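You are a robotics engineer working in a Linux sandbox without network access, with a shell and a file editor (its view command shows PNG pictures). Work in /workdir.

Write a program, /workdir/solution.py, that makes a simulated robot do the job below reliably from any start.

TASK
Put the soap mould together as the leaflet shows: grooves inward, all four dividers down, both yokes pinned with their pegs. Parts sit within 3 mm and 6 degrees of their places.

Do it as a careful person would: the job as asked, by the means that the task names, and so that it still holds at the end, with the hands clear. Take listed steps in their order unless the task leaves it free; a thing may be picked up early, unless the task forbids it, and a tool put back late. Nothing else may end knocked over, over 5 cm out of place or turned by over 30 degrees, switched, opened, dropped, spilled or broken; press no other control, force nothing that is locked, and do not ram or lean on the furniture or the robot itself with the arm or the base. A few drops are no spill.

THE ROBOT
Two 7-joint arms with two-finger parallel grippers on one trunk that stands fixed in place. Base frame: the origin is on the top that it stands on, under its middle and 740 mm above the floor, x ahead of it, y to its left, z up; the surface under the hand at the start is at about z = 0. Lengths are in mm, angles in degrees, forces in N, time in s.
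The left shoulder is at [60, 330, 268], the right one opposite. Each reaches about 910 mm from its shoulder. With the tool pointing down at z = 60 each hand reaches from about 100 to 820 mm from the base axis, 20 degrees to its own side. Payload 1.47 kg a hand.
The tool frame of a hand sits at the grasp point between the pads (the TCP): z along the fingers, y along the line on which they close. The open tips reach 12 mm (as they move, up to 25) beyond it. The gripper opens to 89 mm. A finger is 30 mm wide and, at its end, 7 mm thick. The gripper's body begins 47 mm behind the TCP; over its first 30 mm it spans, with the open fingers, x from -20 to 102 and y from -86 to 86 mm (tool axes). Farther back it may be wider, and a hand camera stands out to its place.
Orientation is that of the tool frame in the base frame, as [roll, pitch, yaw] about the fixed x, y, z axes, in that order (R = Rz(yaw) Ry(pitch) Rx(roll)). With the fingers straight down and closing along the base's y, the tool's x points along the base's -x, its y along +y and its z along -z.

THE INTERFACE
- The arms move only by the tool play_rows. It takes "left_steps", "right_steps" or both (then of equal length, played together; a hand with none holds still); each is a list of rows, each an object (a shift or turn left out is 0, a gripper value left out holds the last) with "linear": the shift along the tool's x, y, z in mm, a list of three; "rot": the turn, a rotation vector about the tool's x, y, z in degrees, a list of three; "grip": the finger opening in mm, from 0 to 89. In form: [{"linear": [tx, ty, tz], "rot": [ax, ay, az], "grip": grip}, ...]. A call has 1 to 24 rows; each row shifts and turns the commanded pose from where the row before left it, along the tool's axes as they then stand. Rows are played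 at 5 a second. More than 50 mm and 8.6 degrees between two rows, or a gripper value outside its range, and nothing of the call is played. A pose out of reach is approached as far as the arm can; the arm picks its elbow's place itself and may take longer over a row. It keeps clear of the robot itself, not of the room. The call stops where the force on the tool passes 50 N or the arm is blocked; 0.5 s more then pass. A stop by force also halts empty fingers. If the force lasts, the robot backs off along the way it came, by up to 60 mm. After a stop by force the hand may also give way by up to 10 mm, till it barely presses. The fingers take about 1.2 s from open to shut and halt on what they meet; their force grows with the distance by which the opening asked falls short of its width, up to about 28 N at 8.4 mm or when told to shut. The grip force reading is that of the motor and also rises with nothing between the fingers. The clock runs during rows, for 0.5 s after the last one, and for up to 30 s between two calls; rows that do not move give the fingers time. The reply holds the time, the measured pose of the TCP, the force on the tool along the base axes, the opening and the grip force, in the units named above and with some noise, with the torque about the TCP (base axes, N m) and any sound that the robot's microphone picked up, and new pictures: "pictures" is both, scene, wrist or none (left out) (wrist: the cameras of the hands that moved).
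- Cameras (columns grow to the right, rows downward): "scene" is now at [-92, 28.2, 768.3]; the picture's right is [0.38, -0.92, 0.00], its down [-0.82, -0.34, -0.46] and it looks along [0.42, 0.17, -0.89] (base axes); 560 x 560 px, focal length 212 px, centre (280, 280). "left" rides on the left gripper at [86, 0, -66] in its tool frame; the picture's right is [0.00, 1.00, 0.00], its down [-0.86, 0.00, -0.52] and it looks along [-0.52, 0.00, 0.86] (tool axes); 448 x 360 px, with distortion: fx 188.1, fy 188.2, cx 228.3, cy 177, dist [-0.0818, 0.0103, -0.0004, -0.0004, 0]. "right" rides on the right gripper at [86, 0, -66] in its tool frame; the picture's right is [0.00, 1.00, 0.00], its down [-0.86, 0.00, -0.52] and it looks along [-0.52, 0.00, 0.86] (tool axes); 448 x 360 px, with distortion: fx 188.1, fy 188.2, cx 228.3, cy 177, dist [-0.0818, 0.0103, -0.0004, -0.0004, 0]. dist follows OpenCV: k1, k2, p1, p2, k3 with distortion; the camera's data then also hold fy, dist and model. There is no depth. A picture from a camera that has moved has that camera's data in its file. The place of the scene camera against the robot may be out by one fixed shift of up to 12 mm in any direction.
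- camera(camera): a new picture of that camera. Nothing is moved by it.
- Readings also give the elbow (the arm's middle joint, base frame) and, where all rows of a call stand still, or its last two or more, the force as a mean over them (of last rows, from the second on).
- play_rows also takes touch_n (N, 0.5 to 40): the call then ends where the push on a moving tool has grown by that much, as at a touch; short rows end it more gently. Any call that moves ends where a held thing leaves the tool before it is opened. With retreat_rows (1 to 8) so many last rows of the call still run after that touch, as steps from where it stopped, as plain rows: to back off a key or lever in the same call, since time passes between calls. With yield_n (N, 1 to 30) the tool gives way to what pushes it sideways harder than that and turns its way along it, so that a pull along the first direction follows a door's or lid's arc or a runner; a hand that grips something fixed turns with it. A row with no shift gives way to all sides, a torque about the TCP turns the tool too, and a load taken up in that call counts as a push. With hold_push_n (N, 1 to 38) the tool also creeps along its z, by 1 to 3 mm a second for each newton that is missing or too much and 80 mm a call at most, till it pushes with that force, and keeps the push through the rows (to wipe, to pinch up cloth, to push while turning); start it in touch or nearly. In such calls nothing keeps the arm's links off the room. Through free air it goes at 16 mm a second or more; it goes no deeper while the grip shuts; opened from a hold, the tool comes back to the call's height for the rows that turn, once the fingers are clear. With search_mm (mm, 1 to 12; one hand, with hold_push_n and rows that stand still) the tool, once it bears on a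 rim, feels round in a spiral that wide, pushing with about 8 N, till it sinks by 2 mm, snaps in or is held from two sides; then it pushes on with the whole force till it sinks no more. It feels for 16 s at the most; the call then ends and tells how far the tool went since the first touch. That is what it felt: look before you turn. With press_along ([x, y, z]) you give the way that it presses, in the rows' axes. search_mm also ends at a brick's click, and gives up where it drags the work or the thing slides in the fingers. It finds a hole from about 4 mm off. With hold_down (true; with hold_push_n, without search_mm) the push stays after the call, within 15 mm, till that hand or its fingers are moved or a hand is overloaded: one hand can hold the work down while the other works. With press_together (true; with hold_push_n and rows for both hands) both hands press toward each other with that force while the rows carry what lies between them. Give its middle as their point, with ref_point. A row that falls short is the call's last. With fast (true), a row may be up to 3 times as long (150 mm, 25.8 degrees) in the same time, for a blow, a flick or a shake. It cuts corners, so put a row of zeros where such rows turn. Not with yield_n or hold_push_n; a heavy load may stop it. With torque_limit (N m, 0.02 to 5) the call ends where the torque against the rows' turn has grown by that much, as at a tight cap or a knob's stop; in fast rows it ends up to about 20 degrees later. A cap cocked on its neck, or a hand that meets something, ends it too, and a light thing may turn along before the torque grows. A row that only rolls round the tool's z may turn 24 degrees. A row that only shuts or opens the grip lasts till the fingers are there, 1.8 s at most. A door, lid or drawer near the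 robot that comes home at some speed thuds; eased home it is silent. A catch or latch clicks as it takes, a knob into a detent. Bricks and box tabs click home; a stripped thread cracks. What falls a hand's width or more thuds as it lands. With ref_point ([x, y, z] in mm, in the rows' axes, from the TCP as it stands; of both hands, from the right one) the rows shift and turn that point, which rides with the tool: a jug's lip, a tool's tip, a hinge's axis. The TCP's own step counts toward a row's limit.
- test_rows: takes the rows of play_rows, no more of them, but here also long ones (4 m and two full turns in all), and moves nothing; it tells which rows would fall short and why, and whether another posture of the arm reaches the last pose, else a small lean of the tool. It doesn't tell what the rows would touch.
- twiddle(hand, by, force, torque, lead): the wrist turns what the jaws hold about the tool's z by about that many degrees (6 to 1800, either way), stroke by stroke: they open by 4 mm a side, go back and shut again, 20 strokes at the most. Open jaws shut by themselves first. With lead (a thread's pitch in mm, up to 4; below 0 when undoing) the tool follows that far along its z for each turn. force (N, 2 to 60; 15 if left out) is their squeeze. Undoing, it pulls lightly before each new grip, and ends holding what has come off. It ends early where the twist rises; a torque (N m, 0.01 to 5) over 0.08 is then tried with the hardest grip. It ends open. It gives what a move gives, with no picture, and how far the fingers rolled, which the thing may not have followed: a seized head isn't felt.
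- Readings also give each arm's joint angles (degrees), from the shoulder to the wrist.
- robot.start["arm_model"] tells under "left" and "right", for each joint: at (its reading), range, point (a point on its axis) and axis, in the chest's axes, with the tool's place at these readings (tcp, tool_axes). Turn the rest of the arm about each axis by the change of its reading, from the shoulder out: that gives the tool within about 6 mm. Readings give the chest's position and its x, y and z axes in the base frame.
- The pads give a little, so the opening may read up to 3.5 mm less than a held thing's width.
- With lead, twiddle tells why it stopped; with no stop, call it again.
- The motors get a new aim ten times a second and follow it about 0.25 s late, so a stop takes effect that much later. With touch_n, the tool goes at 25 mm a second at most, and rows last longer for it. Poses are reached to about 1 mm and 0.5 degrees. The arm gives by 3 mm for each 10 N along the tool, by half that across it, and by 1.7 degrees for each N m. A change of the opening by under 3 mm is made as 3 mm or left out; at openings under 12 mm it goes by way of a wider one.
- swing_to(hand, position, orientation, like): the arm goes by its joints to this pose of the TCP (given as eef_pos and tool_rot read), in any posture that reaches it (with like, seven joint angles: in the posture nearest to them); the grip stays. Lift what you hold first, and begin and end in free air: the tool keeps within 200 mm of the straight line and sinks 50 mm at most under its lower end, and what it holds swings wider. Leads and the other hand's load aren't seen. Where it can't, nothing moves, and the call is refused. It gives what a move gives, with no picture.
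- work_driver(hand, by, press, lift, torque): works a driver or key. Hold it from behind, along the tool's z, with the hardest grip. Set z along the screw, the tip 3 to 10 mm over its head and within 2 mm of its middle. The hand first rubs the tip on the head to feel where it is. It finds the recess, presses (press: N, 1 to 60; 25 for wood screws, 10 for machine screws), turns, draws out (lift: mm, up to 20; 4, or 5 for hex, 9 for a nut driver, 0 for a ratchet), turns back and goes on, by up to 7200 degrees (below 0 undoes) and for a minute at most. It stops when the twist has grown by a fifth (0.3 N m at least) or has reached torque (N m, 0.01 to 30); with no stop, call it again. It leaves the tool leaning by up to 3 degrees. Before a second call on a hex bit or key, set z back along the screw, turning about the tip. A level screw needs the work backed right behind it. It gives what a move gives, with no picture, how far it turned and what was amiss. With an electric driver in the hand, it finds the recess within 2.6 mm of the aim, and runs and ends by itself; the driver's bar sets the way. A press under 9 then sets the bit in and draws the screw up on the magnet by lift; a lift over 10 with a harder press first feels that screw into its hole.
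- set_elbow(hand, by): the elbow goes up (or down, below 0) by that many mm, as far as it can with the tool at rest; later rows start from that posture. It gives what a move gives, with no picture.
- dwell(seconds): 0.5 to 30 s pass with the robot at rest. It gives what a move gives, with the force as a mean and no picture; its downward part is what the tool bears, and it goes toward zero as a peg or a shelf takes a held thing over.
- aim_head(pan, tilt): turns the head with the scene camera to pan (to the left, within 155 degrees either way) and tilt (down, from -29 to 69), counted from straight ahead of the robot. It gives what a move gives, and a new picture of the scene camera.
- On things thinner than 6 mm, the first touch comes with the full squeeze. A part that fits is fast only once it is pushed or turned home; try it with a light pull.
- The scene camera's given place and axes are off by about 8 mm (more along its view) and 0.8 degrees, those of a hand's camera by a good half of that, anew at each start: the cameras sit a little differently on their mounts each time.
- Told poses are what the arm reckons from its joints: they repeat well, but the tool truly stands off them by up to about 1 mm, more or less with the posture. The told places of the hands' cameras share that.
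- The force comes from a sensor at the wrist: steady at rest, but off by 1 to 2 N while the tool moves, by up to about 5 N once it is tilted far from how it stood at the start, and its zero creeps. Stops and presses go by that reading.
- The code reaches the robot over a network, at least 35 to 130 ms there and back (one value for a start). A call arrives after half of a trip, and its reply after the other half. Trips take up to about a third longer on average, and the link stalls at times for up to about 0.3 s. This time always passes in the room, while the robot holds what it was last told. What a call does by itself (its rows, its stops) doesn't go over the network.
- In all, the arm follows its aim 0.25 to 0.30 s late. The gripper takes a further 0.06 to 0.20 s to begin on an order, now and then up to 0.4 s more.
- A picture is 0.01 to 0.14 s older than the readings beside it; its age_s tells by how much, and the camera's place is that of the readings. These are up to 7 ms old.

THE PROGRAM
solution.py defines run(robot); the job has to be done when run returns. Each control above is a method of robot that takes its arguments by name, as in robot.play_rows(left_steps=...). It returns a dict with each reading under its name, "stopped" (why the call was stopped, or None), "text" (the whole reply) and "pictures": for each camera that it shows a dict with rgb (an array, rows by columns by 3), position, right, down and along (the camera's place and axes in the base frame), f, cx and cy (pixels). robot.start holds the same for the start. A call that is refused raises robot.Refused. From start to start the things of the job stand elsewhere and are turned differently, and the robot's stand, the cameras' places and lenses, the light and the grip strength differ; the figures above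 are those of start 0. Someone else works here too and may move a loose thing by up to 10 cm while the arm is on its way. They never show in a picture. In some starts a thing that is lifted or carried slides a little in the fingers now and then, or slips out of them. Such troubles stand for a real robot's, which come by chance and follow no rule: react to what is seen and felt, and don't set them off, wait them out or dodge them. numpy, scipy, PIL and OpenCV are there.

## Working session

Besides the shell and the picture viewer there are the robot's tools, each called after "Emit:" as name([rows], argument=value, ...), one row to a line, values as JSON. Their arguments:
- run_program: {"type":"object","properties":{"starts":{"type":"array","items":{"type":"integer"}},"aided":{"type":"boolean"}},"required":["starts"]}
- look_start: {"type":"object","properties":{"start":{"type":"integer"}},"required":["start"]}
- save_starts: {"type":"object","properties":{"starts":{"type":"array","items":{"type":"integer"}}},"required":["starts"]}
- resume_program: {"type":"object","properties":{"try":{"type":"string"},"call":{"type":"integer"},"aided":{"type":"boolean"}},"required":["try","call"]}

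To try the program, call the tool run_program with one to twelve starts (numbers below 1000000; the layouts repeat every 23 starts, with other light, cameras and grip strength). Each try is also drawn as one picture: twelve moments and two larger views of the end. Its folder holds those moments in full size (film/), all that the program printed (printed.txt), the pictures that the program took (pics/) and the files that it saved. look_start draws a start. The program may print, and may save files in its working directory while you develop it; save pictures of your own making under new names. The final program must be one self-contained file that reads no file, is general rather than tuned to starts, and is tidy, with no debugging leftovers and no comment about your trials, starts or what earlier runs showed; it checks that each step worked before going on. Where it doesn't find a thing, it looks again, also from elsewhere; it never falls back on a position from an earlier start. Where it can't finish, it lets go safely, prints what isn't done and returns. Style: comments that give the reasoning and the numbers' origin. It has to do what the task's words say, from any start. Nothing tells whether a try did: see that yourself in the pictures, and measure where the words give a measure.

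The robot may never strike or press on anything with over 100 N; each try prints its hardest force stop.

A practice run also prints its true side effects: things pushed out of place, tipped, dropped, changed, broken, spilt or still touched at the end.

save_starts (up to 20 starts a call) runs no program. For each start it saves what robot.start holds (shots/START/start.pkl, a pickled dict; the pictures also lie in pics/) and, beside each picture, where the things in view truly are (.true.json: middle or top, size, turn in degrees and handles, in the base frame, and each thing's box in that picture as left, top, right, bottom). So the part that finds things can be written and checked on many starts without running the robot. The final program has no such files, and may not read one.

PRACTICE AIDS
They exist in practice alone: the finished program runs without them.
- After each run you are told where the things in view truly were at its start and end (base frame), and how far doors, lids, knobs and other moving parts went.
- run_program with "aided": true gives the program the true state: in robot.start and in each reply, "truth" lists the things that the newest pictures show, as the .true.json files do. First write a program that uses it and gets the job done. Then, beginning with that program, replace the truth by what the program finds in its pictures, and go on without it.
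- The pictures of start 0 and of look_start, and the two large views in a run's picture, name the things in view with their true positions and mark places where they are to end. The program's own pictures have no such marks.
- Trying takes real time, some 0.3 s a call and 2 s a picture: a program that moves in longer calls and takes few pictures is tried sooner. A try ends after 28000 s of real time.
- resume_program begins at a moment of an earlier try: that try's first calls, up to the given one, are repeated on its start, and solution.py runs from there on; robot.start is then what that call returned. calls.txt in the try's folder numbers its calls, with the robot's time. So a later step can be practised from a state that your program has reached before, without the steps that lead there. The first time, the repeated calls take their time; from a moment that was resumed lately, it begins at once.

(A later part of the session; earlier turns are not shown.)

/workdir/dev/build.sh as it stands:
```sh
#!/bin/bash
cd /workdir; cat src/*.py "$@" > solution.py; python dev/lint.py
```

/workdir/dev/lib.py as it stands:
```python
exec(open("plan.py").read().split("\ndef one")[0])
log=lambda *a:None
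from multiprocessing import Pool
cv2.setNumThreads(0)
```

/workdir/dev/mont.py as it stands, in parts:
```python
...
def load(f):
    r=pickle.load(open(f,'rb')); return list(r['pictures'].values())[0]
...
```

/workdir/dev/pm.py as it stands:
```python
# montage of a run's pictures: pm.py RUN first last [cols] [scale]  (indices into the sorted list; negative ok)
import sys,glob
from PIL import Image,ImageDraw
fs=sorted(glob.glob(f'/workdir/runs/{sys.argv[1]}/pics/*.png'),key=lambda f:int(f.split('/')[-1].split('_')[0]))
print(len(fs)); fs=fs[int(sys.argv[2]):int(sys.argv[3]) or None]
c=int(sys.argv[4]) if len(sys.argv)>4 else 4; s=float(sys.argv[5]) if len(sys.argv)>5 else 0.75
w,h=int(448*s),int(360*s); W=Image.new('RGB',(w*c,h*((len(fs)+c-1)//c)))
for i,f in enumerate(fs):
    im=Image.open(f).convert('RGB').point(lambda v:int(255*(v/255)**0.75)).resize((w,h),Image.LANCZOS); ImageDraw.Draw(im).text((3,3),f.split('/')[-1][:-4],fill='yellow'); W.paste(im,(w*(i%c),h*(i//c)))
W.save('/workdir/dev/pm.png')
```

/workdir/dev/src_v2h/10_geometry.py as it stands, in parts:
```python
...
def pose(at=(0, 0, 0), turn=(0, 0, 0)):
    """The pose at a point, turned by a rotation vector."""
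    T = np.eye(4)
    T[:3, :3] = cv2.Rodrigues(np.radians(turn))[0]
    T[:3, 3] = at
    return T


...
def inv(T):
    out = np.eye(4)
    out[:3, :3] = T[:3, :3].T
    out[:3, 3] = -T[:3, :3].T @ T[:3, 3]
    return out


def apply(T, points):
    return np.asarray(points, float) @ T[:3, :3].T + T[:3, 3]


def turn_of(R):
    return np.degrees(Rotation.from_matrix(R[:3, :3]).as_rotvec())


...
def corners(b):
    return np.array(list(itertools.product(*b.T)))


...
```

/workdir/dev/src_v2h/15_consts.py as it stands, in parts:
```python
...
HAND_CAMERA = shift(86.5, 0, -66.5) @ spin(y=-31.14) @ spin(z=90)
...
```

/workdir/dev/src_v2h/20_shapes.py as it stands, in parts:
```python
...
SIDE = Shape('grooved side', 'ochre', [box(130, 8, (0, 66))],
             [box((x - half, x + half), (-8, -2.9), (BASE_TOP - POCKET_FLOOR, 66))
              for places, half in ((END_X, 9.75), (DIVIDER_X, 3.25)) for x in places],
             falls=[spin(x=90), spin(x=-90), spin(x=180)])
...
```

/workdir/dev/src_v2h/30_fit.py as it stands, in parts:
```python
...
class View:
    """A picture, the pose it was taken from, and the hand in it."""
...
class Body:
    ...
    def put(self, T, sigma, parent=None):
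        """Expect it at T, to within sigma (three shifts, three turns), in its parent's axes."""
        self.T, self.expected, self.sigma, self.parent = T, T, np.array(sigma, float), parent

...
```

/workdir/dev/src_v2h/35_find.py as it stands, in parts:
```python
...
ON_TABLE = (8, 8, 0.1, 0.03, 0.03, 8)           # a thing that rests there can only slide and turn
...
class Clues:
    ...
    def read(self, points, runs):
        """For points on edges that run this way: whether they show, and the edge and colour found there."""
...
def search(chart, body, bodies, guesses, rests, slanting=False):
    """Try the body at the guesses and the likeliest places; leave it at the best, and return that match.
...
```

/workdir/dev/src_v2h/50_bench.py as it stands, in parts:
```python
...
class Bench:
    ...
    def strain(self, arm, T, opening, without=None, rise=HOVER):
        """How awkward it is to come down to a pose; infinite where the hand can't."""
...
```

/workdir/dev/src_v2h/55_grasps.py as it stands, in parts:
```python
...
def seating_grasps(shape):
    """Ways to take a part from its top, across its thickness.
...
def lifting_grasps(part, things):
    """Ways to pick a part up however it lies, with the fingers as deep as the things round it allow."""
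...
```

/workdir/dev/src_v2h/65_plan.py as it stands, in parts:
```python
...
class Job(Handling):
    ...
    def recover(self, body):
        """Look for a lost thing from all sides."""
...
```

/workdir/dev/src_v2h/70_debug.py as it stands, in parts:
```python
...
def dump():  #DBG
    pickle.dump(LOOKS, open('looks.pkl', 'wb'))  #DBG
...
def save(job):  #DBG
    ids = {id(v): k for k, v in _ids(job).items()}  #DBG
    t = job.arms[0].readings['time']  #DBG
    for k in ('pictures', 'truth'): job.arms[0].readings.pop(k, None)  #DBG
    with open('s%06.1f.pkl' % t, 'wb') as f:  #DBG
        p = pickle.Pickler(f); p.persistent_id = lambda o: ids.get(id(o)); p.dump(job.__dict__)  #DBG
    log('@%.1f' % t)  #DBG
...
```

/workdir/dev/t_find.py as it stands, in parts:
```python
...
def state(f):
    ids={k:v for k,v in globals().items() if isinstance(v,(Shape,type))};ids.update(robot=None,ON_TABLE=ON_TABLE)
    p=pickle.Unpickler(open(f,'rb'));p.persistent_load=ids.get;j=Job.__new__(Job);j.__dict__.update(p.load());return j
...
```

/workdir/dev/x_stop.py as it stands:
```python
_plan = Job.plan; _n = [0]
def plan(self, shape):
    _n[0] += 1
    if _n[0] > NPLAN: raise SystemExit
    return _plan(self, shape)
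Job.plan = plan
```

```bash
cd /workdir; python dev/pm.py 058_start421 -36 0 6 0.55; grep -v "play_rows$\|swing_to$\|camera$" runs/058_start421/calls.txt | head; awk 'NR>=560' runs/058_start421/calls.txt | awk '{printf "%s:%s:%s ",$1,$2,substr($4,1,2)}'
```

```text
120
560:1230.5:sw 561:1231.4:pl 562:1231.5:ca 563:1235.5:sw 564:1236.4:pl 565:1236.6:ca 566:1268.6:sw 567:1270.7:pl 568:1271.6:pl 569:1271.8:ca 570:1273.2:pl 571:1275.5:pl 572:1278.7:pl 573:1279.7:pl 574:1281.7:pl 575:1283.6:pl 576:1285.1:pl 577:1287.6:pl 578:1288.8:sw 579:1291.0:pl 580:1294.1:pl 581:1298.2:pl 582:1299.5:pl 583:1301.2:pl 584:1311.1:pl 585:1313.4:sw 586:1315.4:sw 587:1318.2:sw 588:1319.6:sw 589:1322.5:pl 590:1323.4:pl 591:1323.5:ca 592:1325.2:pl 593:1327.5:pl 594:1330.6:pl 595:1331.5:pl 596:1333.6:pl 597:1335.5:pl 598:1337.1:pl 599:1339.6:pl 600:1341.8:pl 601:1344.7:sw 602:1347.2:sw 603:1348.8:sw 604:1351.2:sw 605:1352.8:sw 606:1354.6:pl 607:1354.7:ca 608:1357.8:sw 609:1360.5:sw 610:1362.3:sw 611:1364.1:sw 612:1365.9:pl 613:1368.1:pl 614:1368.3:ca 615:1371.7:sw 616:1373.5:sw 617:1375.3:sw 618:1378.4:sw 619:1379.5:pl 620:1379.6:ca 621:1383.6:sw 622:1384.5:pl 623:1384.6:ca 624:1402.0:sw 625:1404.3:sw 626:1407.4:sw 627:1409.5:sw 628:1411.8:pl 629:1412.7:pl 630:1412.8:ca 631:1414.6:pl 632:1416.9:pl 633:1419.8:pl 634:1420.9:pl 635:1423.0:pl 636:1424.9:pl 637:1426.4:pl 638:1430.1:pl 639:1432.5:sw 640:1434.8:sw 641:1436.7:sw 642:1437.6:pl 643:1439.5:pl 644:1440.9:pl 645:1441.1:ca 646:1442.2:pl 647:1445.2:sw 648:1446.8:sw 649:1449.3:sw 650:1452.0:sw 651:1454.0:sw 652:1456.1:sw 653:1457.0:pl 654:1458.9:pl 655:1459.0:ca 656:1463.0:sw 657:1465.8:sw 658:1468.5:sw 659:1471.2:sw 660:1473.8:sw 661:1475.7:sw 662:1476.6:pl 663:1478.9:pl 664:1479.0:ca 665:1481.7:sw 666:1482.6:pl 667:1482.7:ca 668:1486.4:sw 669:1488.5:sw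 670:1490.7:sw 671:1493.0:sw 672:1495.8:sw 673:1496.7:pl 674:1496.8:ca 675:1513.9:sw 676:1515.3:sw 677:1516.2:pl 678:1516.3:ca 679:1519.8:sw 680:1522.7:sw 681:1525.5:sw 682:1528.2:sw 683:1530.0:pl 684:1530.1:ca 685:1555.1:sw 686:1557.8:sw 687:1559.9:sw 688:1562.9:sw 689:1565.2:pl 690:1567.1:pl 691:1567.2:ca 692:1568.5:pl 693:1571.0:pl 694:1572.5:pl 695:1573.8:pl 696:1575.7:pl 697:1577.5:pl 698:1580.5:sw 699:1582.8:sw 700:1584.7:sw 701:1587.5:sw 702:1589.2:pl 703:1589.3:ca 704:1591.7:sw 705:1593.8:sw 706:1596.7:sw 707:1597.6:pl 708:1599.5:pl 709:1599.6:ca 710:1602.6:sw 711:1603.5:pl 712:1603.7:ca 713:1607.1:sw 714:1609.9:sw 715:1612.4:sw 716:1613.3:pl 717:1613.5:ca 718:1631.6:sw 719:1632.5:pl 720:1632.7:ca 721:1635.8:sw 722:1636.7:pl 723:1636.8:ca 724:1659.4:sw 725:1660.3:pl 726:1660.4:ca 727:1665.9:sw 728:1666.8:pl 729:1667.0:ca 730:1669.7:sw 731:1671.8:sw 732:1672.8:pl 733:1672.9:ca 734:1675.9:sw 735:1677.8:sw 736:1679.5:pl 737:1679.7:ca 738:1702.3:sw 739:1704.4:sw 740:1705.3:pl 741:1705.4:ca 742:1709.8:sw 743:1710.8:pl 744:1710.9:ca 745:1743.5:sw 746:1745.0:pl 747:1746.9:pl 748:1747.0:ca 749:1749.8:pl 750:1752.8:sw 751:1756.2:sw 752:1757.1:pl 753:1759.0:pl 754:1759.2:ca 755:1767.0:sw 756:1768.0:pl 757:1768.1:ca 758:1776.0:sw 759:1776.9:pl 760:1777.0:ca 761:1784.8:sw 762:1785.7:pl 763:1785.9:ca 764:1801.9:pl 765:1802.8:pl 
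```

View /workdir/dev/pm.png

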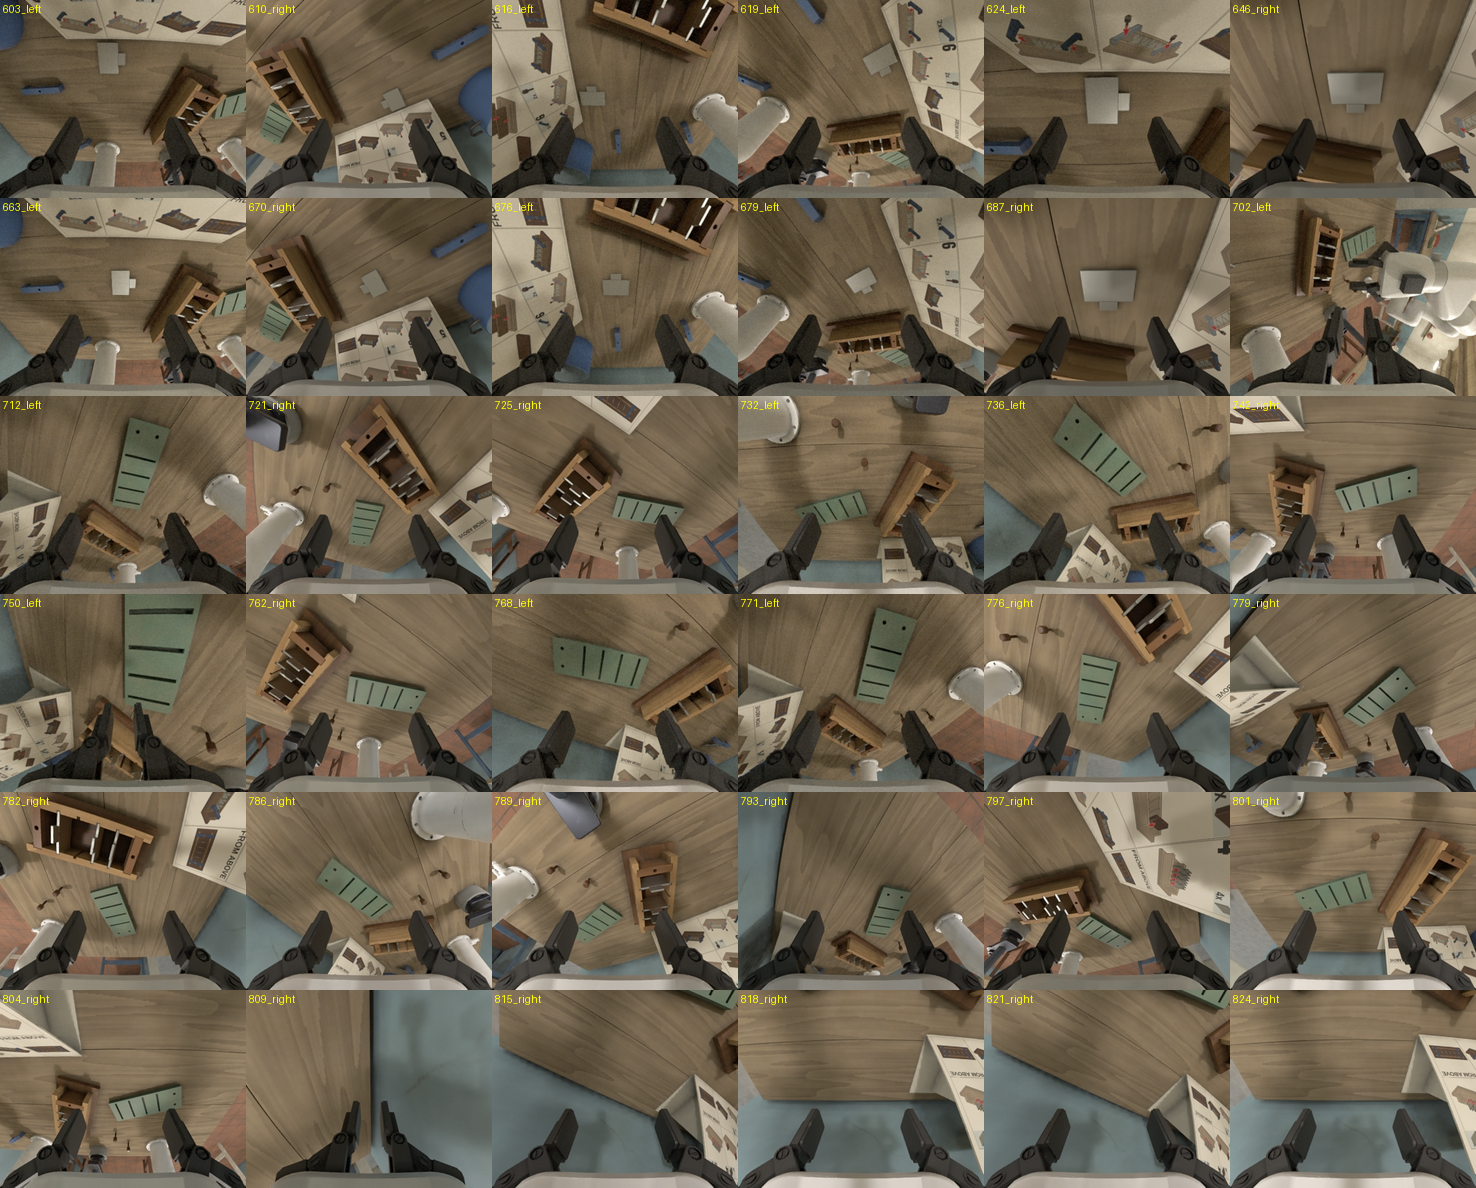

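```bash
cd /workdir; python - <<'E'
from PIL import Image,ImageDraw
import json
R='runs/058_start421/pics/'
W=Image.new('RGB',(1344,720+270))
im=Image.open(R+'702_left.png').convert('RGB').point(lambda v:int(255*(v/255)**.7)).crop((120,20,400,300)).resize((720,720),Image.BICUBIC);W.paste(im,(0,0))
for i,n in enumerate(['646_right','687_right']):
    W.paste(Image.open(R+n+'.png').convert('RGB').point(lambda v:int(255*(v/255)**.7)),(800,360*i))
for i,n in enumerate(['536_left','566_left','572_left','591_left']):
    im=Image.open(R+n+'.png').convert('RGB').point(lambda v:int(255*(v/255)**.7)).resize((336,270));ImageDraw.Draw(im).text((3,3),n,fill='yellow');W.paste(im,(336*i,720))
W.save('dev/a.png')
for n in ['572_left','591_left','603_left','624_left','646_right','687_right','702_left','750_left','809_right']:
    p=json.load(open(R+n+'.json'));print(n,p['position'],p['along'])
E
cat src/40_arm.py
```

```text
572_left [275.9, -172.4, 156.5] [0.0098, 0.5204, -0.8538]
591_left [410.5, 322.8, 152.5] [-0.0023, -0.5156, -0.8568]
603_left [558.7, 240.0, 307.0] [-0.5181, -0.0004, -0.8553]
624_left [558.1, 273.5, 177.2] [-0.2806, 0.0088, -0.9598]
646_right [410.4, 324.3, 152.0] [0.0011, -0.5161, -0.8566]
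687_right [416.1, 326.9, 152.8] [-0.0074, -0.5133, -0.8581]
702_left [421.8, 255.7, 412.9] [-0.5344, -0.6325, -0.5606]
750_left [353.6, -260.3, 198.5] [0.1276, 0.5843, -0.8014]
809_right [655.1, -126.9, 193.3] [0.4404, -0.5219, -0.7305]


# ---------------------------------------------------------------- the arms
class Trouble(Exception):
    """A step did not work out; the text says how."""


def upright(at, heading):
    """The tool pointing down at a point, its camera looking along the heading."""
    return pose(at, (0, 0, heading)) @ spin(y=180)


def above(T, by):
    """A tool pose raised along the pads' plane, as steeply as that allows."""
    return shift(*by * frame((0, 0, 0), T[:3, 1], (0, 0, 1))[:3, 2]) @ T


class Arm:
    def __init__(self, robot, name, readings):
        self.robot, self.name, self.readings = robot, name, readings
        self.side = 1 if name == 'left' else -1
        model = readings['arm_model'][name]
        self.points = np.array(model['point']) + readings['chest position']
        self.axes, self.zero, self.limits = (np.array(model[k]) for k in ('axis', 'at', 'range'))
        self.tool = pose(np.add(model['tcp'], readings['chest position']),
                         turn_of(np.transpose(model['tool_axes'])))
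        self.shoulder = self.points[1]
        self.camera = Camera()
        self.aim = self.pose                    # rows add up from the commanded pose
        self.load = self.grasp = None           # the body in the fingers, and how it was taken
        self.misses = 0                         # how often that has failed to go into its place
        self.berths = []                        # postures to wait in while the other arm works
        self.grudges = []                       # tool poses that did not work out

    @property
    def pose(self):
        T = pose(self.readings[self.name + '_eef_pos'])
        T[:3, :3] = Rotation.from_euler('xyz', self.readings[self.name + '_tool_rot'], True).as_matrix()
        return T

    @property
    def force(self):
        return np.array(self.readings[self.name + '_ft_force'])

    @property
    def opening(self):
        return self.readings[self.name + '_gripper_width']

    @property
    def joints(self):
        return np.array(self.readings[self.name + '_joint angles'])

    def chain(self, joints):
        """The tool's pose, and the joints' points and axes, at these joint angles."""
        T, points, axes = np.eye(4), [], []
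        for point, axis, change in zip(self.points, self.axes, joints - self.zero):
            points.append(apply(T, point))
            axes.append(T[:3, :3] @ axis)
            link = pose(turn=axis * change)
            link[:3, 3] = point - link[:3, :3] @ point
            T = T @ link
        return T @ self.tool, np.array(points), np.array(axes)

    def rough_posture(self, T):
        """Joint angles from the triangle of upper arm and forearm, as if the tool pointed straight down."""
        x, y, z = apply(T, (0, 0, -WRIST[1])) - self.shoulder
        azimuth = np.degrees(np.arctan2(y, x))
        wrist = np.array([np.hypot(x, y) - WRIST[0], z])
        a, b = norm(UPPER_ARM), norm(FOREARM)
        d = np.clip(norm(wrist), 100, a + b - 10)
        lean = lambda v: np.degrees(np.arctan2(*v))
        opposite = lambda p, q, r: np.degrees(np.arccos((p * p + q * q - r * r) / (2 * p * q)))
        j2 = lean(wrist) - opposite(a, d, b) - lean(UPPER_ARM)
        j4 = 180 - opposite(a, b, d) + lean(UPPER_ARM) - lean(FOREARM)
        j7 = self.side * wrap(yaw_of(T) - azimuth)
        return np.array([-self.side * azimuth, j2, 0, j4, 0, 180 - j2 - j4, j7])

    def posture(self, T, like=None):
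        """Joint angles for a pose, with the elbow straight up or as in `like`; None if it is out of reach."""
        joints = self.rough_posture(T) if like is None else like
        # Newton's method; a degree counts as much as 5 mm.
        scale = np.repeat((1, 5), 3)
        for _ in range(15):
            here, points, axes = self.chain(joints)
            error = offset(T, here) * scale
            if norm(error) < 0.5:
                joints = wrap(joints)
                # The arm is straight with the fourth joint at 23 degrees, and steers badly near that.
                return joints if self.leeway(joints).min() > 1 and joints[3] > 40 else None
            J = (np.c_[np.radians(np.cross(axes, here[:3, 3] - points)), axes] * scale).T
            J[:, 2] = 0
            step = J.T @ np.linalg.solve(J @ J.T + 0.01 * np.eye(6), error)
            joints = joints + step * min(1, 30 / np.abs(step).max())
        return None

    def leeway(self, joints):
        return np.minimum(joints - self.limits[:, 0], self.limits[:, 1] - joints)

    def limbs(self, joints):
        """The arm as balls, from the wrist to the shoulder: centres and radii."""
        tool, points, axes = self.chain(joints)
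        shoulder, elbow, wrist = points[[1, 3, 5]]
        # The forearm leaves the elbow at its outer side and bends round to its own axis, 78 mm off the elbow's.
        bend, outward = wrist + axes[4] * (axes[4] @ (elbow - wrist)), self.side * 75 * axes[3]
        knots = [apply(tool, (0, 0, -170)), apply(tool, (0, 0, -WRIST[1])), wrist, 0.7 * bend + 0.3 * wrist,
                 bend + outward, elbow + outward, elbow, shoulder]
        steps = np.r_[0, 0.5, 1, 1.5, np.linspace(2, 3, 5), 3.5, 4, 5, np.linspace(6, 7, 7)]
        centres = np.transpose([np.interp(steps, range(8), k) for k in np.transpose(knots)])
        # The shoulder's housing stands out at the inner side.
        housing = shoulder - self.side * 60 * axes[1] + np.outer((0, 0.3), elbow - shoulder)
        return np.r_[centres, housing], np.r_[np.interp(steps, range(8), (45, 48, 55, 58, 58, 62, 72, 72)), 73, 73]

    def note(self, reply):
        """Take in a reply. Returns why the call was stopped, if it was."""
        self.readings.update(reply)
        stopped = reply['stopped']
        short = norm(offset(self.pose, self.aim))
        if stopped or short > 6:
            if not stopped or 'blocked' in stopped: log('  short', self.name, float(short), stopped, self.joints, reply['text'].split('time:')[0][:300])  #DBG
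            self.aim = self.pose
        stopped = stopped or (short > 10 and 'it fell short of its aim')
        # The pads give by 3.5 mm at most, so any narrower opening has nothing in it.
        if self.load and self.opening < self.grasp.width - 3.6:
            part = self.unload()
            part.lost = True
            raise Trouble(f'the {part.shape.name} has slipped out of the fingers')
        return stopped

    def unload(self):
        """Count the held part as standing where it is now, and return it."""
        part, self.load = self.load, None
        part.put(self.pose @ part.in_hand, ON_TABLE)
        return part

    def swing(self, joints):
        """Go to a posture by the joints, which also undoes any drift of the elbow and of the aim."""
        T = self.chain(joints)[0]
        angles = Rotation.from_matrix(T[:3, :3]).as_euler('xyz', True)
        try:
            reply = self.robot.swing_to(hand=self.name, position=T[:3, 3].tolist(),
                                        orientation=angles.tolist(), like=joints.tolist())
        except self.robot.Refused as refused:
            log('REFUSED', self.name, self.joints, joints, refused)  #DBG
            # A swing wants more room than rows do; 2.5 degrees of a joint make a row of 40 mm at most.
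            way = np.linspace(self.joints, joints, int(np.abs(joints - self.joints).max() / 2.5) + 2)
            return self.follow([self.chain(j)[0] for j in way[1:]], 45)
        self.aim = T
        return self.note(reply)

    def go(self, way, goal=None):
        """Rise straight to the first posture, swing through the others, and come down straight to the goal."""
        top = self.chain(way[0])[0]
        stopped = norm(offset(top, self.aim)) > 3 and self.move(top)
        for a, b in zip(way, way[1:]):
            # A swing keeps near its chord, so a wide one is made in pieces.
            for joints in np.linspace(a, b, int(np.abs(b - a)[:6].max() / 70) + 2)[1:]:
                stopped = stopped or self.swing(joints)
        if not stopped and goal is not None and norm(offset(goal, self.aim)) > 0.1:
            stopped = self.move(goal, 20)
        if stopped:
            raise Trouble(f'the {self.name} arm was stopped on its way: {stopped}')

    def play(self, poses, grip=None, **options):
        """Play one row for each pose. Returns why the call was stopped, if it was."""
        for first in range(0, len(poses), 24):
            rows = []
            for T in poses[first:first + 24]:
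                step = inv(self.aim) @ T
                rows.append({'linear': step[:3, 3].tolist(), 'rot': turn_of(step).tolist()})
                self.aim = T
            if grip is not None:
                rows[0]['grip'] = float(grip)
            stopped = self.note(self.robot.play_rows(**{self.name + '_steps': rows}, **options))
            if stopped:
                return stopped
        return None

    def follow(self, stops, step=30.0, turn=6.0, **options):
        """Go straight from pose to pose, in rows of at most this many mm and degrees."""
        poses = []
        for start, end in zip([self.aim, *stops], stops):
            way = offset(end, start)
            count = max(1, int(np.ceil(max(norm(way[:3]) / step, norm(way[3:]) / turn))))
            poses += [moved(start, way * k / count) for k in range(1, count + 1)]
        return self.play(poses, **options)

    def move(self, T, step=30.0, **options):
        return self.follow([T], step, **options)

    def lift(self, by, step=30.0, **options):
        return self.move(shift(z=by) @ self.aim, step, **options)

    def back(self, by, step=30.0):
        """Draw the fingers out along the way that they point."""
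        return self.move(self.aim @ shift(z=-by), step)

    def grip(self, opening):
        self.note(self.robot.play_rows(**{self.name + '_steps': [{'grip': float(opening)}]}))

    def look(self):
        """A picture, placed by the tool's reading, since it is by those readings that the hand is steered."""
        self.readings.update(self.robot.camera(camera=self.name))
        return View(self.readings['pictures'][self.name], self.camera, self.pose, self.opening)
```

View /workdir/dev/a.png

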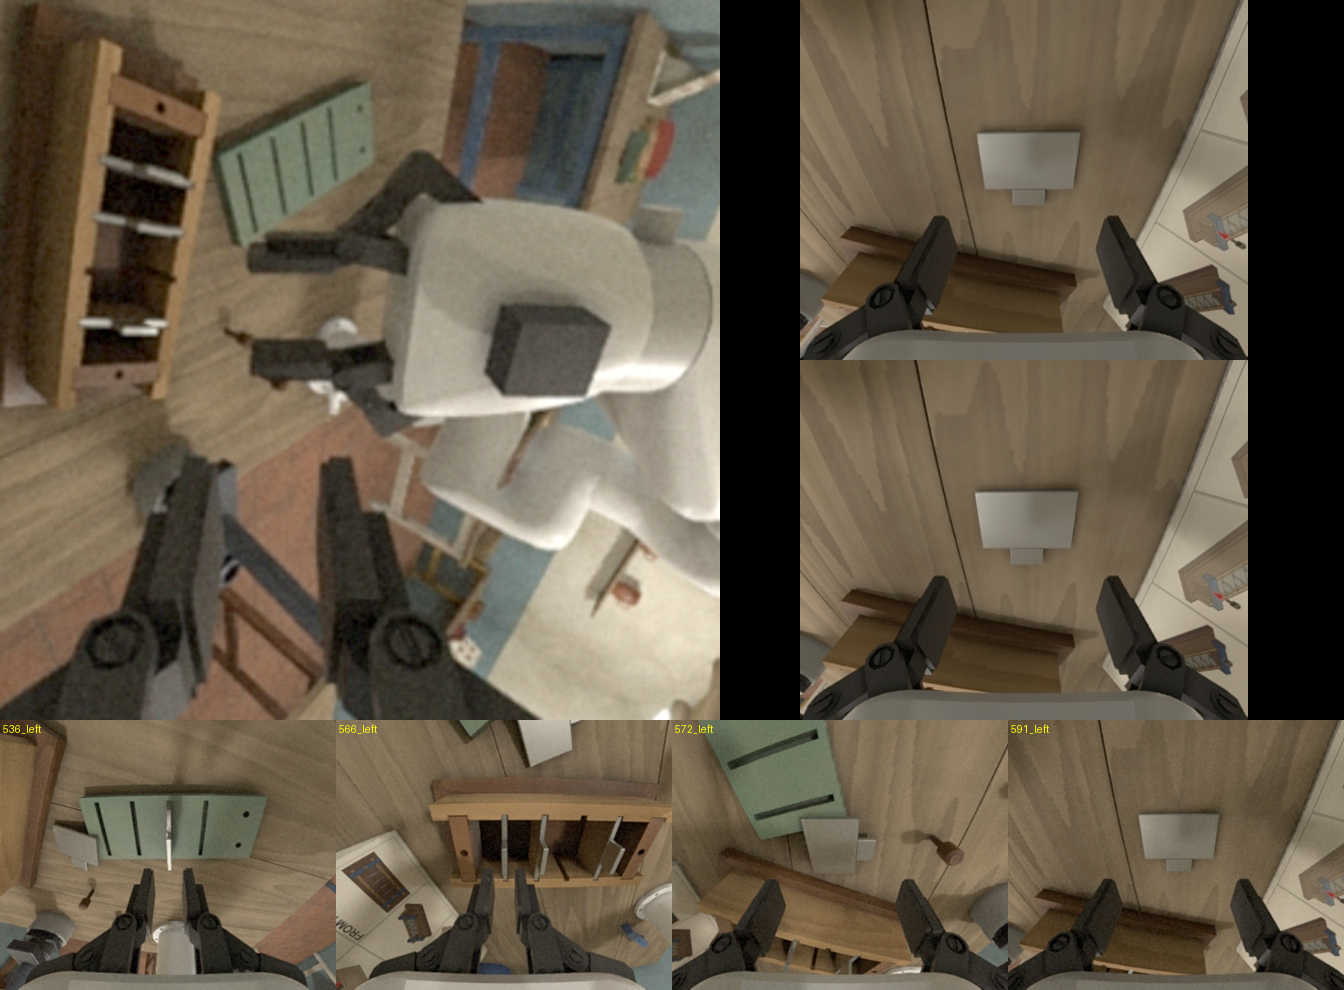

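```bash
cd /workdir; cat > dev/edge.py <<'E'
import glob,re,sys
for f in sorted(glob.glob('/workdir/runs/0[2-9]*/log.txt')):
    if f.split('/')[3][:3]<sys.argv[1]: continue
    B=open(f).read().split('\n@')
    for i,b in enumerate(B):
        m=re.search(r'feel (.*)\ngrip (\S+) (\[.*?\]) (\[.*?\])',b)
        if m and 'plan divider' in b:
            nxt=B[i+1] if i+1<len(B) else ''
            t=re.search('TROUBLE (.*)',b);t2=re.search('TROUBLE (.*)',nxt)
            p=re.search(r"'(\w+)', '(\w+)', array\(\[.*?\]\), array\((\[.*?\])",b);p2=re.search(r"'(\w+)', '(\w+)'",nxt)
            fz=re.search(r'\[(.*?)\]',m[1])[1].split()[2]
            print(f.split('/')[3][1:].replace('start',''),b.split()[0],p[3].replace(' ',''),'T' if 'None' not in m[1] else '-',fz,'| w',m[2],'F',m[3].replace('  ',' '),'dz',m[4].strip('[]').split()[2],'|',t and t[1][:30],'|',p2 and p2[2],t2 and t2[1][:40], 'DROP' if 'DROP' in b+nxt else '')
E
python dev/edge.py 030
```

```text
32_2 1070.1 [0.,-0.,-1.] T -3.19 | w 83.30 F [-1.3 -0.6 1. ] dz -0.79 | None | hand_over None 
32_2 1729.8 [-0.,-0.,-1.] T -2.96 | w 83.50 F [0.3 0. 0.5] dz -0.76 | None | hand_over None 
32_21 1106.5 [0.,-0.,-1.] T -3.88 | w 83.20 F [-0.1 -0.7 0.7] dz -1.18 | None | hand_over None 
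32_21 1351.7 [-0.15,-0.23,-0.96] T -3.46 | w 83.20 F [0.2 0.2 0.5] dz -1.46 | None | hand_over None 
32_6 810.5 [-0.05,-0.5,-0.87] T -3.24 | w 83.60 F [-0.8 -0.4 -1. ] dz -0.84 | None | hand_over None 
32_6 1024.6 [0.26,0.01,-0.97] T -5.34 | w 76.00 F [1.5 1.1 0.8] dz -0.34 | the divider has slipped out of | None None DROP
32_6 1120.8 [-0.,0.,-1.] T -3.94 | w 76.00 F [-0.7 -0.3 0.2] dz 0.66 | None | put_down None 
32_6 1163.6 [0.,-0.,-1.] T -3.36 | w 83.20 F [-0.3 -0.4 0.8] dz -0.96 | None | hand_over None 
48_300 @598.6 [-0.25,-0.05,-0.97] T -3.22 | w 83.10 F [-0.1 0.1 1. ] dz -1.02 | None | hand_over None 
51_1 600.5 [-0.01,0.,-1.] - -5.31 | w 83.70 F [-0.4 1.  0.7] dz -0.91 | None | hand_over the divider was not handed over: the fin 
51_1 1031.6 [0.22,-0.14,-0.97] T -2.77 | w 83.10 F [ 0.  0.7 -0.1] dz -0.67 | None | hand_over None 
51_1 1160.8 [0.,-0.,-1.] - -3. | w 4.70 F [-0.7 0.2 0.1] dz -1. | None | hand_over None 
51_10 407.2 [0.01,-0.26,-0.97] - -4.18 | w 83.20 F [ 0.4 -0.2 0.4] dz -1.48 | None | hand_over None 
51_12 527.5 [-0.,0.,-1.] T -2.6 | w 83.20 F [ 0.3 -0.3 0. ] dz 0. | None | hand_over None 
51_12 941.7 [0.02,-0.,-1.] - -5.83 | w 83.60 F [-0.3 0.7 0.1] dz -1.03 | None | put_down None 
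51_12 1072.5 [-0.,-0.,-1.] - -3.51 | w 83.20 F [-0.5 0.7 0.6] dz -1.11 | None | hand_over None 
51_20 1176.2 [-0.31,0.06,-0.95] - -4.59 | w 83.60 F [-0.8 -0.8 -0.4] dz -1.59 | None | hand_over None 
51_20 1346.5 [-0.,-0.,-1.] - -4.71 | w 83.10 F [-0.9 0.5 0.1] dz -0.71 | None | hand_over None 
51_3 929.9 [-0.2,-0.32,-0.92] - -4.28 | w 83.20 F [ 0.4 -0.9 -0.3] dz -0.88 | None | hand_over None 
51_3 1124.5 [-0.21,-0.46,-0.87] T -4.82 | w 76.00 F [0.7 0.5 1.7] dz -0.62 | None | put_down something is in the way of the divider 
51_3 1243.1 [-0.,0.,-1.] T -3.5 | w 83.20 F [1. 0.3 0. ] dz -1.2 | None | hand_over None 
54_12 1355.2 [0.,-0.,-1.] - -2.01 | w 4.80 F [0. 0.4 0.2] dz -1.51 | None | hand_over None 
55_16 1254.0 [0.,-0.,-1.] - -3.41 | w 4.90 F [0.2 0.4 0.3] dz -1.41 | None | hand_over None 
56_10 988.7 [-0.,0.01,-1.] - -3.28 | w 4.80 F [-0.1 0.1 0.4] dz -1.28 | None | hand_over None 
```

```bash
cd /workdir
cat > dev/x_cfg.py <<'E'
RUN, FULL, LOST, NPLAN = '058_start416', (), (SIDE,), 0
E
bash dev/build.sh dev/x_cfg.py dev/x_truth.py dev/x_stop.py
```

```text
BAD {('open', 2237), ('glob', 2235), ('convert', 2237)}
unused: ['HOLDER_FLOOR']
```

Emit:
resume_program(try="058_start416", call=80, aided=true)

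```text
start 416: the program ran to its end; ended at 362 s after 64 calls; force stops 0; side effects: mould side is still touched; picture: runs/059_start416/film.png
truly, at the start (base frame, mm): mould base middle [240.0, 16.0, 10.0], turned -89.0 degrees; grooved side middle [249.0, 366.0, 33.0], turned 96.0 degrees; end block middle [36.0, 216.0, 28.0], turned -170.0 degrees; blue yoke middle [449.0, 241.0, 15.0], turned 57.0 degrees; grooved side middle [176.0, -308.0, 33.0], turned -80.0 degrees; end block middle [391.0, 131.0, 28.0], turned 59.0 degrees; blue yoke middle [291.0, 548.0, 15.0], turned 77.0 degrees; divider middle [442.0, -122.0, 42.0], turned -100.0 degrees; divider middle [434.0, -171.0, 42.0], turned -100.0 degrees; divider middle [426.0, -220.0, 42.0], turned -100.0 degrees; divider middle [417.0, -270.0, 42.0], turned -100.0 degrees; divider holder middle [425.0, -225.0, 9.0], turned -100.0 degrees; leaflet middle [634.0, -77.0, 133.0], turned -95.0 degrees
truly, at the end (base frame, mm): mould base middle [239.0, 12.0, 10.0], turned -89.0 degrees; grooved side middle [284.0, 12.0, 44.0], turned -89.0 degrees; end block middle [36.0, 216.0, 28.0], turned -170.0 degrees; blue yoke middle [449.0, 241.0, 15.0], turned 57.0 degrees; locking peg middle [195.0, -492.0, 25.0], turned -68.0 degrees; grooved side middle [149.0, -250.0, 30.0], turned -74.0 degrees; end block middle [391.0, 131.0, 28.0], turned 59.0 degrees; blue yoke middle [291.0, 548.0, 15.0], turned 77.0 degrees; locking peg middle [269.0, -470.0, 25.0], turned 171.0 degrees; divider middle [442.0, -122.0, 42.0], turned -100.0 degrees; divider middle [434.0, -171.0, 42.0], turned -100.0 degrees; divider middle [426.0, -220.0, 42.0], turned -100.0 degrees; divider middle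 [417.0, -270.0, 42.0], turned -100.0 degrees; soap pot middle [630.0, 490.0, 65.0], turned -82.0 degrees
```

```bash
cd /workdir; ls runs/059*; grep -v "^  \|^find\|^footing" runs/059*/log.txt | cut -c1-200 | tail -22; grep "^find" runs/059*/log.txt | tail -2; cat dev/plan.py
```

```text
calls.txt
film
film.png
log.txt
looks.pkl
pics
printed.txt
s0174.4.pkl
s0362.4.pkl
solution.py
room [ -74. -702.] [766. 738.] [array([-1.88,  1.36,  5.7 ,  0.49, -0.17,  0.43]), array([ 4.69, -2.07, -5.88, -0.43, -0.15, -0.11])]
truth mould base [239.0, 12.0, 10.0] -89.00 0
truth grooved side [284.0, 12.0, 44.0] -89.00 0
truth end block [36.0, 216.0, 28.0] -170.00 0
truth blue yoke [449.0, 241.0, 15.0] 57.00 0
truth grooved side [150.0, -251.0, 31.0] -75.00 41
truth end block [391.0, 131.0, 28.0] 59.00 0
truth blue yoke [291.0, 548.0, 15.0] 77.00 0
truth divider [442.0, -122.0, 42.0] -100.00 0
truth divider [434.0, -171.0, 42.0] -100.00 0
truth divider [426.0, -220.0, 42.0] -100.00 0
truth divider [417.0, -270.0, 42.0] -100.00 0
truth divider holder [425.0, -225.0, 9.0] -100.00 0
truth locking peg [195.0, -492.0, 25.0] -68.00 0
truth locking peg [269.0, -470.0, 25.0] 171.00 0
lost grooved side [249.06 366.05 103.46]
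vacant [1, 2, 4, 2, 2]
@174.4
@362.4
find grooved side 0.00 [246.07 373.47  65.98] 91.15 [-0.  0. -1.] 12
find grooved side 0.57 [ 158.1  -261.64   -0.  ] 110.00 [-0.  0.  1.] 16
exec(open("t_find.py").read().split("def one")[0])
class R: pass
def setup(d):
    s=int(d.split('start')[1]);f=sorted(glob.glob(d+'/s*.pkl'))[0];j=state(f);V=[v for v in views_of(d[8:]) if v.time<=float(f[-10:-4])+.1]
    for v in V: v.camera=[a for a in j.arms if a.name==v.hand][0].camera
    j.furniture=[];j.map_room(V)
    for a in j.arms: put(a,a.chain(a.berths[0])[0])
    return s,j
def put(arm,T,joints=None):
    arm.aim=T;q=arm.posture(T,joints);arm.readings[arm.name+'_joint angles']=joints if q is None else q
    arm.readings[arm.name+'_eef_pos']=T[:3,3];arm.readings[arm.name+'_tool_rot']=Rotation.from_matrix(T[:3,:3]).as_euler('xyz',True)
def go(arm,way,goal=None): put(arm,arm.chain(way[-1])[0] if goal is None else goal,way[-1])
Arm.go=go
def hold(arm,part,g):
    part.put(np.eye(4),SAGGING,inv(g.T));arm.load=part;arm.grasp=g;arm.misses=0;arm.readings[arm.name+'_gripper_width']=g.width
def simulate(j,out,shapes=STEPS):
    for sh in shapes:
        for _ in range(14):
            if not j.loose(sh): break
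            t=time.time();st=j.plan(sh);t=time.time()-t
            if not st.do:
                out.append('NO-%s %s'%(sh.name,[b.middle.round() for b in j.loose(sh) if not b.held]));j.bodies=[b for b in j.bodies if b not in j.loose(sh)]
                for a in j.arms: a.load=None
                break
            n=st.do.func.__name__;a=st.do.args;arm=st.arm
            if st.cost>8 or t>5: out.append('%s:%s%s %.0f(%.0fs)'%(sh.name[:3],arm.name[0],n[:4],st.cost,t))
            try:
                if n=='take':
                    j.travel(arm,above(st.goal,HOVER),[st.goal,*a[3]]);hold(arm,a[1],a[2])
                    if not a[2].seats: out[-1]+='w%.0f'%a[2].width
                elif n=='insert':
                    j.travel(arm,shift(z=100)@st.goal,[st.goal]);put(arm,shift(z=50)@st.goal,arm.joints);arm.unload().put(a[1],IN_MOULD[sh],j.base)
                elif n=='put_down':
                    j.travel(arm,shift(z=HOVER)@st.goal,[st.goal]);put(arm,shift(z=50)@st.goal,arm.joints);arm.unload().put(a[1],ON_TABLE);out[-1]+='up%.0f'%a[1][2,2]
                else:
                    j.travel(arm,st.goal);tk=j.other(arm);G=a[2]@a[1].T;way=j.route(tk,G@shift(z=-140),arm.joints)
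                    if not way: raise Trouble('taker')
                    tk.go(way,G);hold(tk,arm.load,a[1]);arm.load=None;put(arm,st.goal@shift(z=-140),arm.joints)
            except Trouble as e: out.append('!'+str(e));arm.grudges.append(st.goal)
def one(d):
    s,j=setup(d);out=[];t=time.time();simulate(j,out)
    print(s,' '.join(out),'%.0fs'%(time.time()-t),flush=True)
log=lambda *a:None
from multiprocessing import Pool
cv2.setNumThreads(0)
DIRS=list({int(d.split('start')[1])%23:d for d in sorted(glob.glob('../runs/02[37]_start*')) if not sys.argv[1:] or d.split('start')[1] in sys.argv[1:]}.values())
if __name__=='__main__': Pool(2).map(one,DIRS,1)
```

```bash
cd /workdir/dev; cat > t_416.py <<'E'
exec(open("lib.py").read())
import json
from PIL import Image
def picview(j,f):
    p=json.load(open(f[:-3]+'json'));p['rgb']=np.array(Image.open(f).convert('RGB'));arm=j.arms['right' in f.split('/')[-1]]
    return View(p,arm.camera,pose(p['position'],turn_of(np.array([p[k] for k in('right','down','along')],float).T))@inv(HAND_CAMERA),89)
if __name__=='__main__':
    j=state('../runs/059_start416/s0174.4.pkl');j.just_found=set()
    V=[picview(j,'../runs/058_start416/pics/%s_right.png'%n) for n in(104,107,110,114)]
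    b=[b for b in j.bodies if b.lost][0];b.put(pose((176,-308,70),(0,0,-80)),ON_TABLE)
    j.look_at=lambda *a:[V.pop(0)];log=lambda *a:print(*a)
    j.recover(b);print(b.T,b.middle);log=lambda *a:None
    pickle.dump(b.T,open('T416.pkl','wb'))
    print(apply(b.T,corners(SIDE.bounds)).round())
    G=seating_grasps(SIDE)+lifting_grasps(b,j.resting)
    for g in G:
        goal=b.T@g.T
        if goal[2,2]<-.6 and abs(goal[2,1])<.75:
            s=[j.strain(a,goal,g.opening,b) for a in j.arms]
            if min(s)<np.inf: print(g.seats,g.width,'%.1f'%g.cost,goal[:3,3].round(),goal[:3,2].round(2),goal[2,1].round(2),s)
    print(len(G),len(lifting_grasps(b,j.resting)))
E
OMP_NUM_THREADS=1 python t_416.py
```

```text
  marks [  0.   -14.95   0.26 -13.39]
find grooved side 0.821363821527385 [ 170.74 -245.5     4.4 ] -75.27628847900529 [0.01 0.65 0.76] 4
[[   0.25    0.74   -0.63  170.74]
 [  -0.97    0.2    -0.16 -245.5 ]
 [   0.01    0.65    0.76    4.4 ]
 [   0.      0.      0.      1.  ]] [ 150.03 -250.75   29.55]
[[ 132. -121.   -2.]
 [  90. -132.   49.]
 [ 144. -118.    9.]
 [ 102. -129.   59.]
 [ 198. -373.    0.]
 [ 156. -383.   50.]
 [ 210. -370.   11.]
 [ 168. -380.   61.]]
True 16 7.9 [ 116. -214.   57.] [ 0.67 -0.35 -0.66] 0.65 [inf, np.float64(7.449568315209953)]
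True 16 8.0 [ 108. -179.   56.] [ 0.67 -0.1  -0.73] 0.65 [inf, np.float64(7.290220219888171)]
True 16 12.7 [ 106. -177.   56.] [ 0.67 -0.35 -0.66] 0.65 [inf, np.float64(6.986831638672388)]
44 0
```

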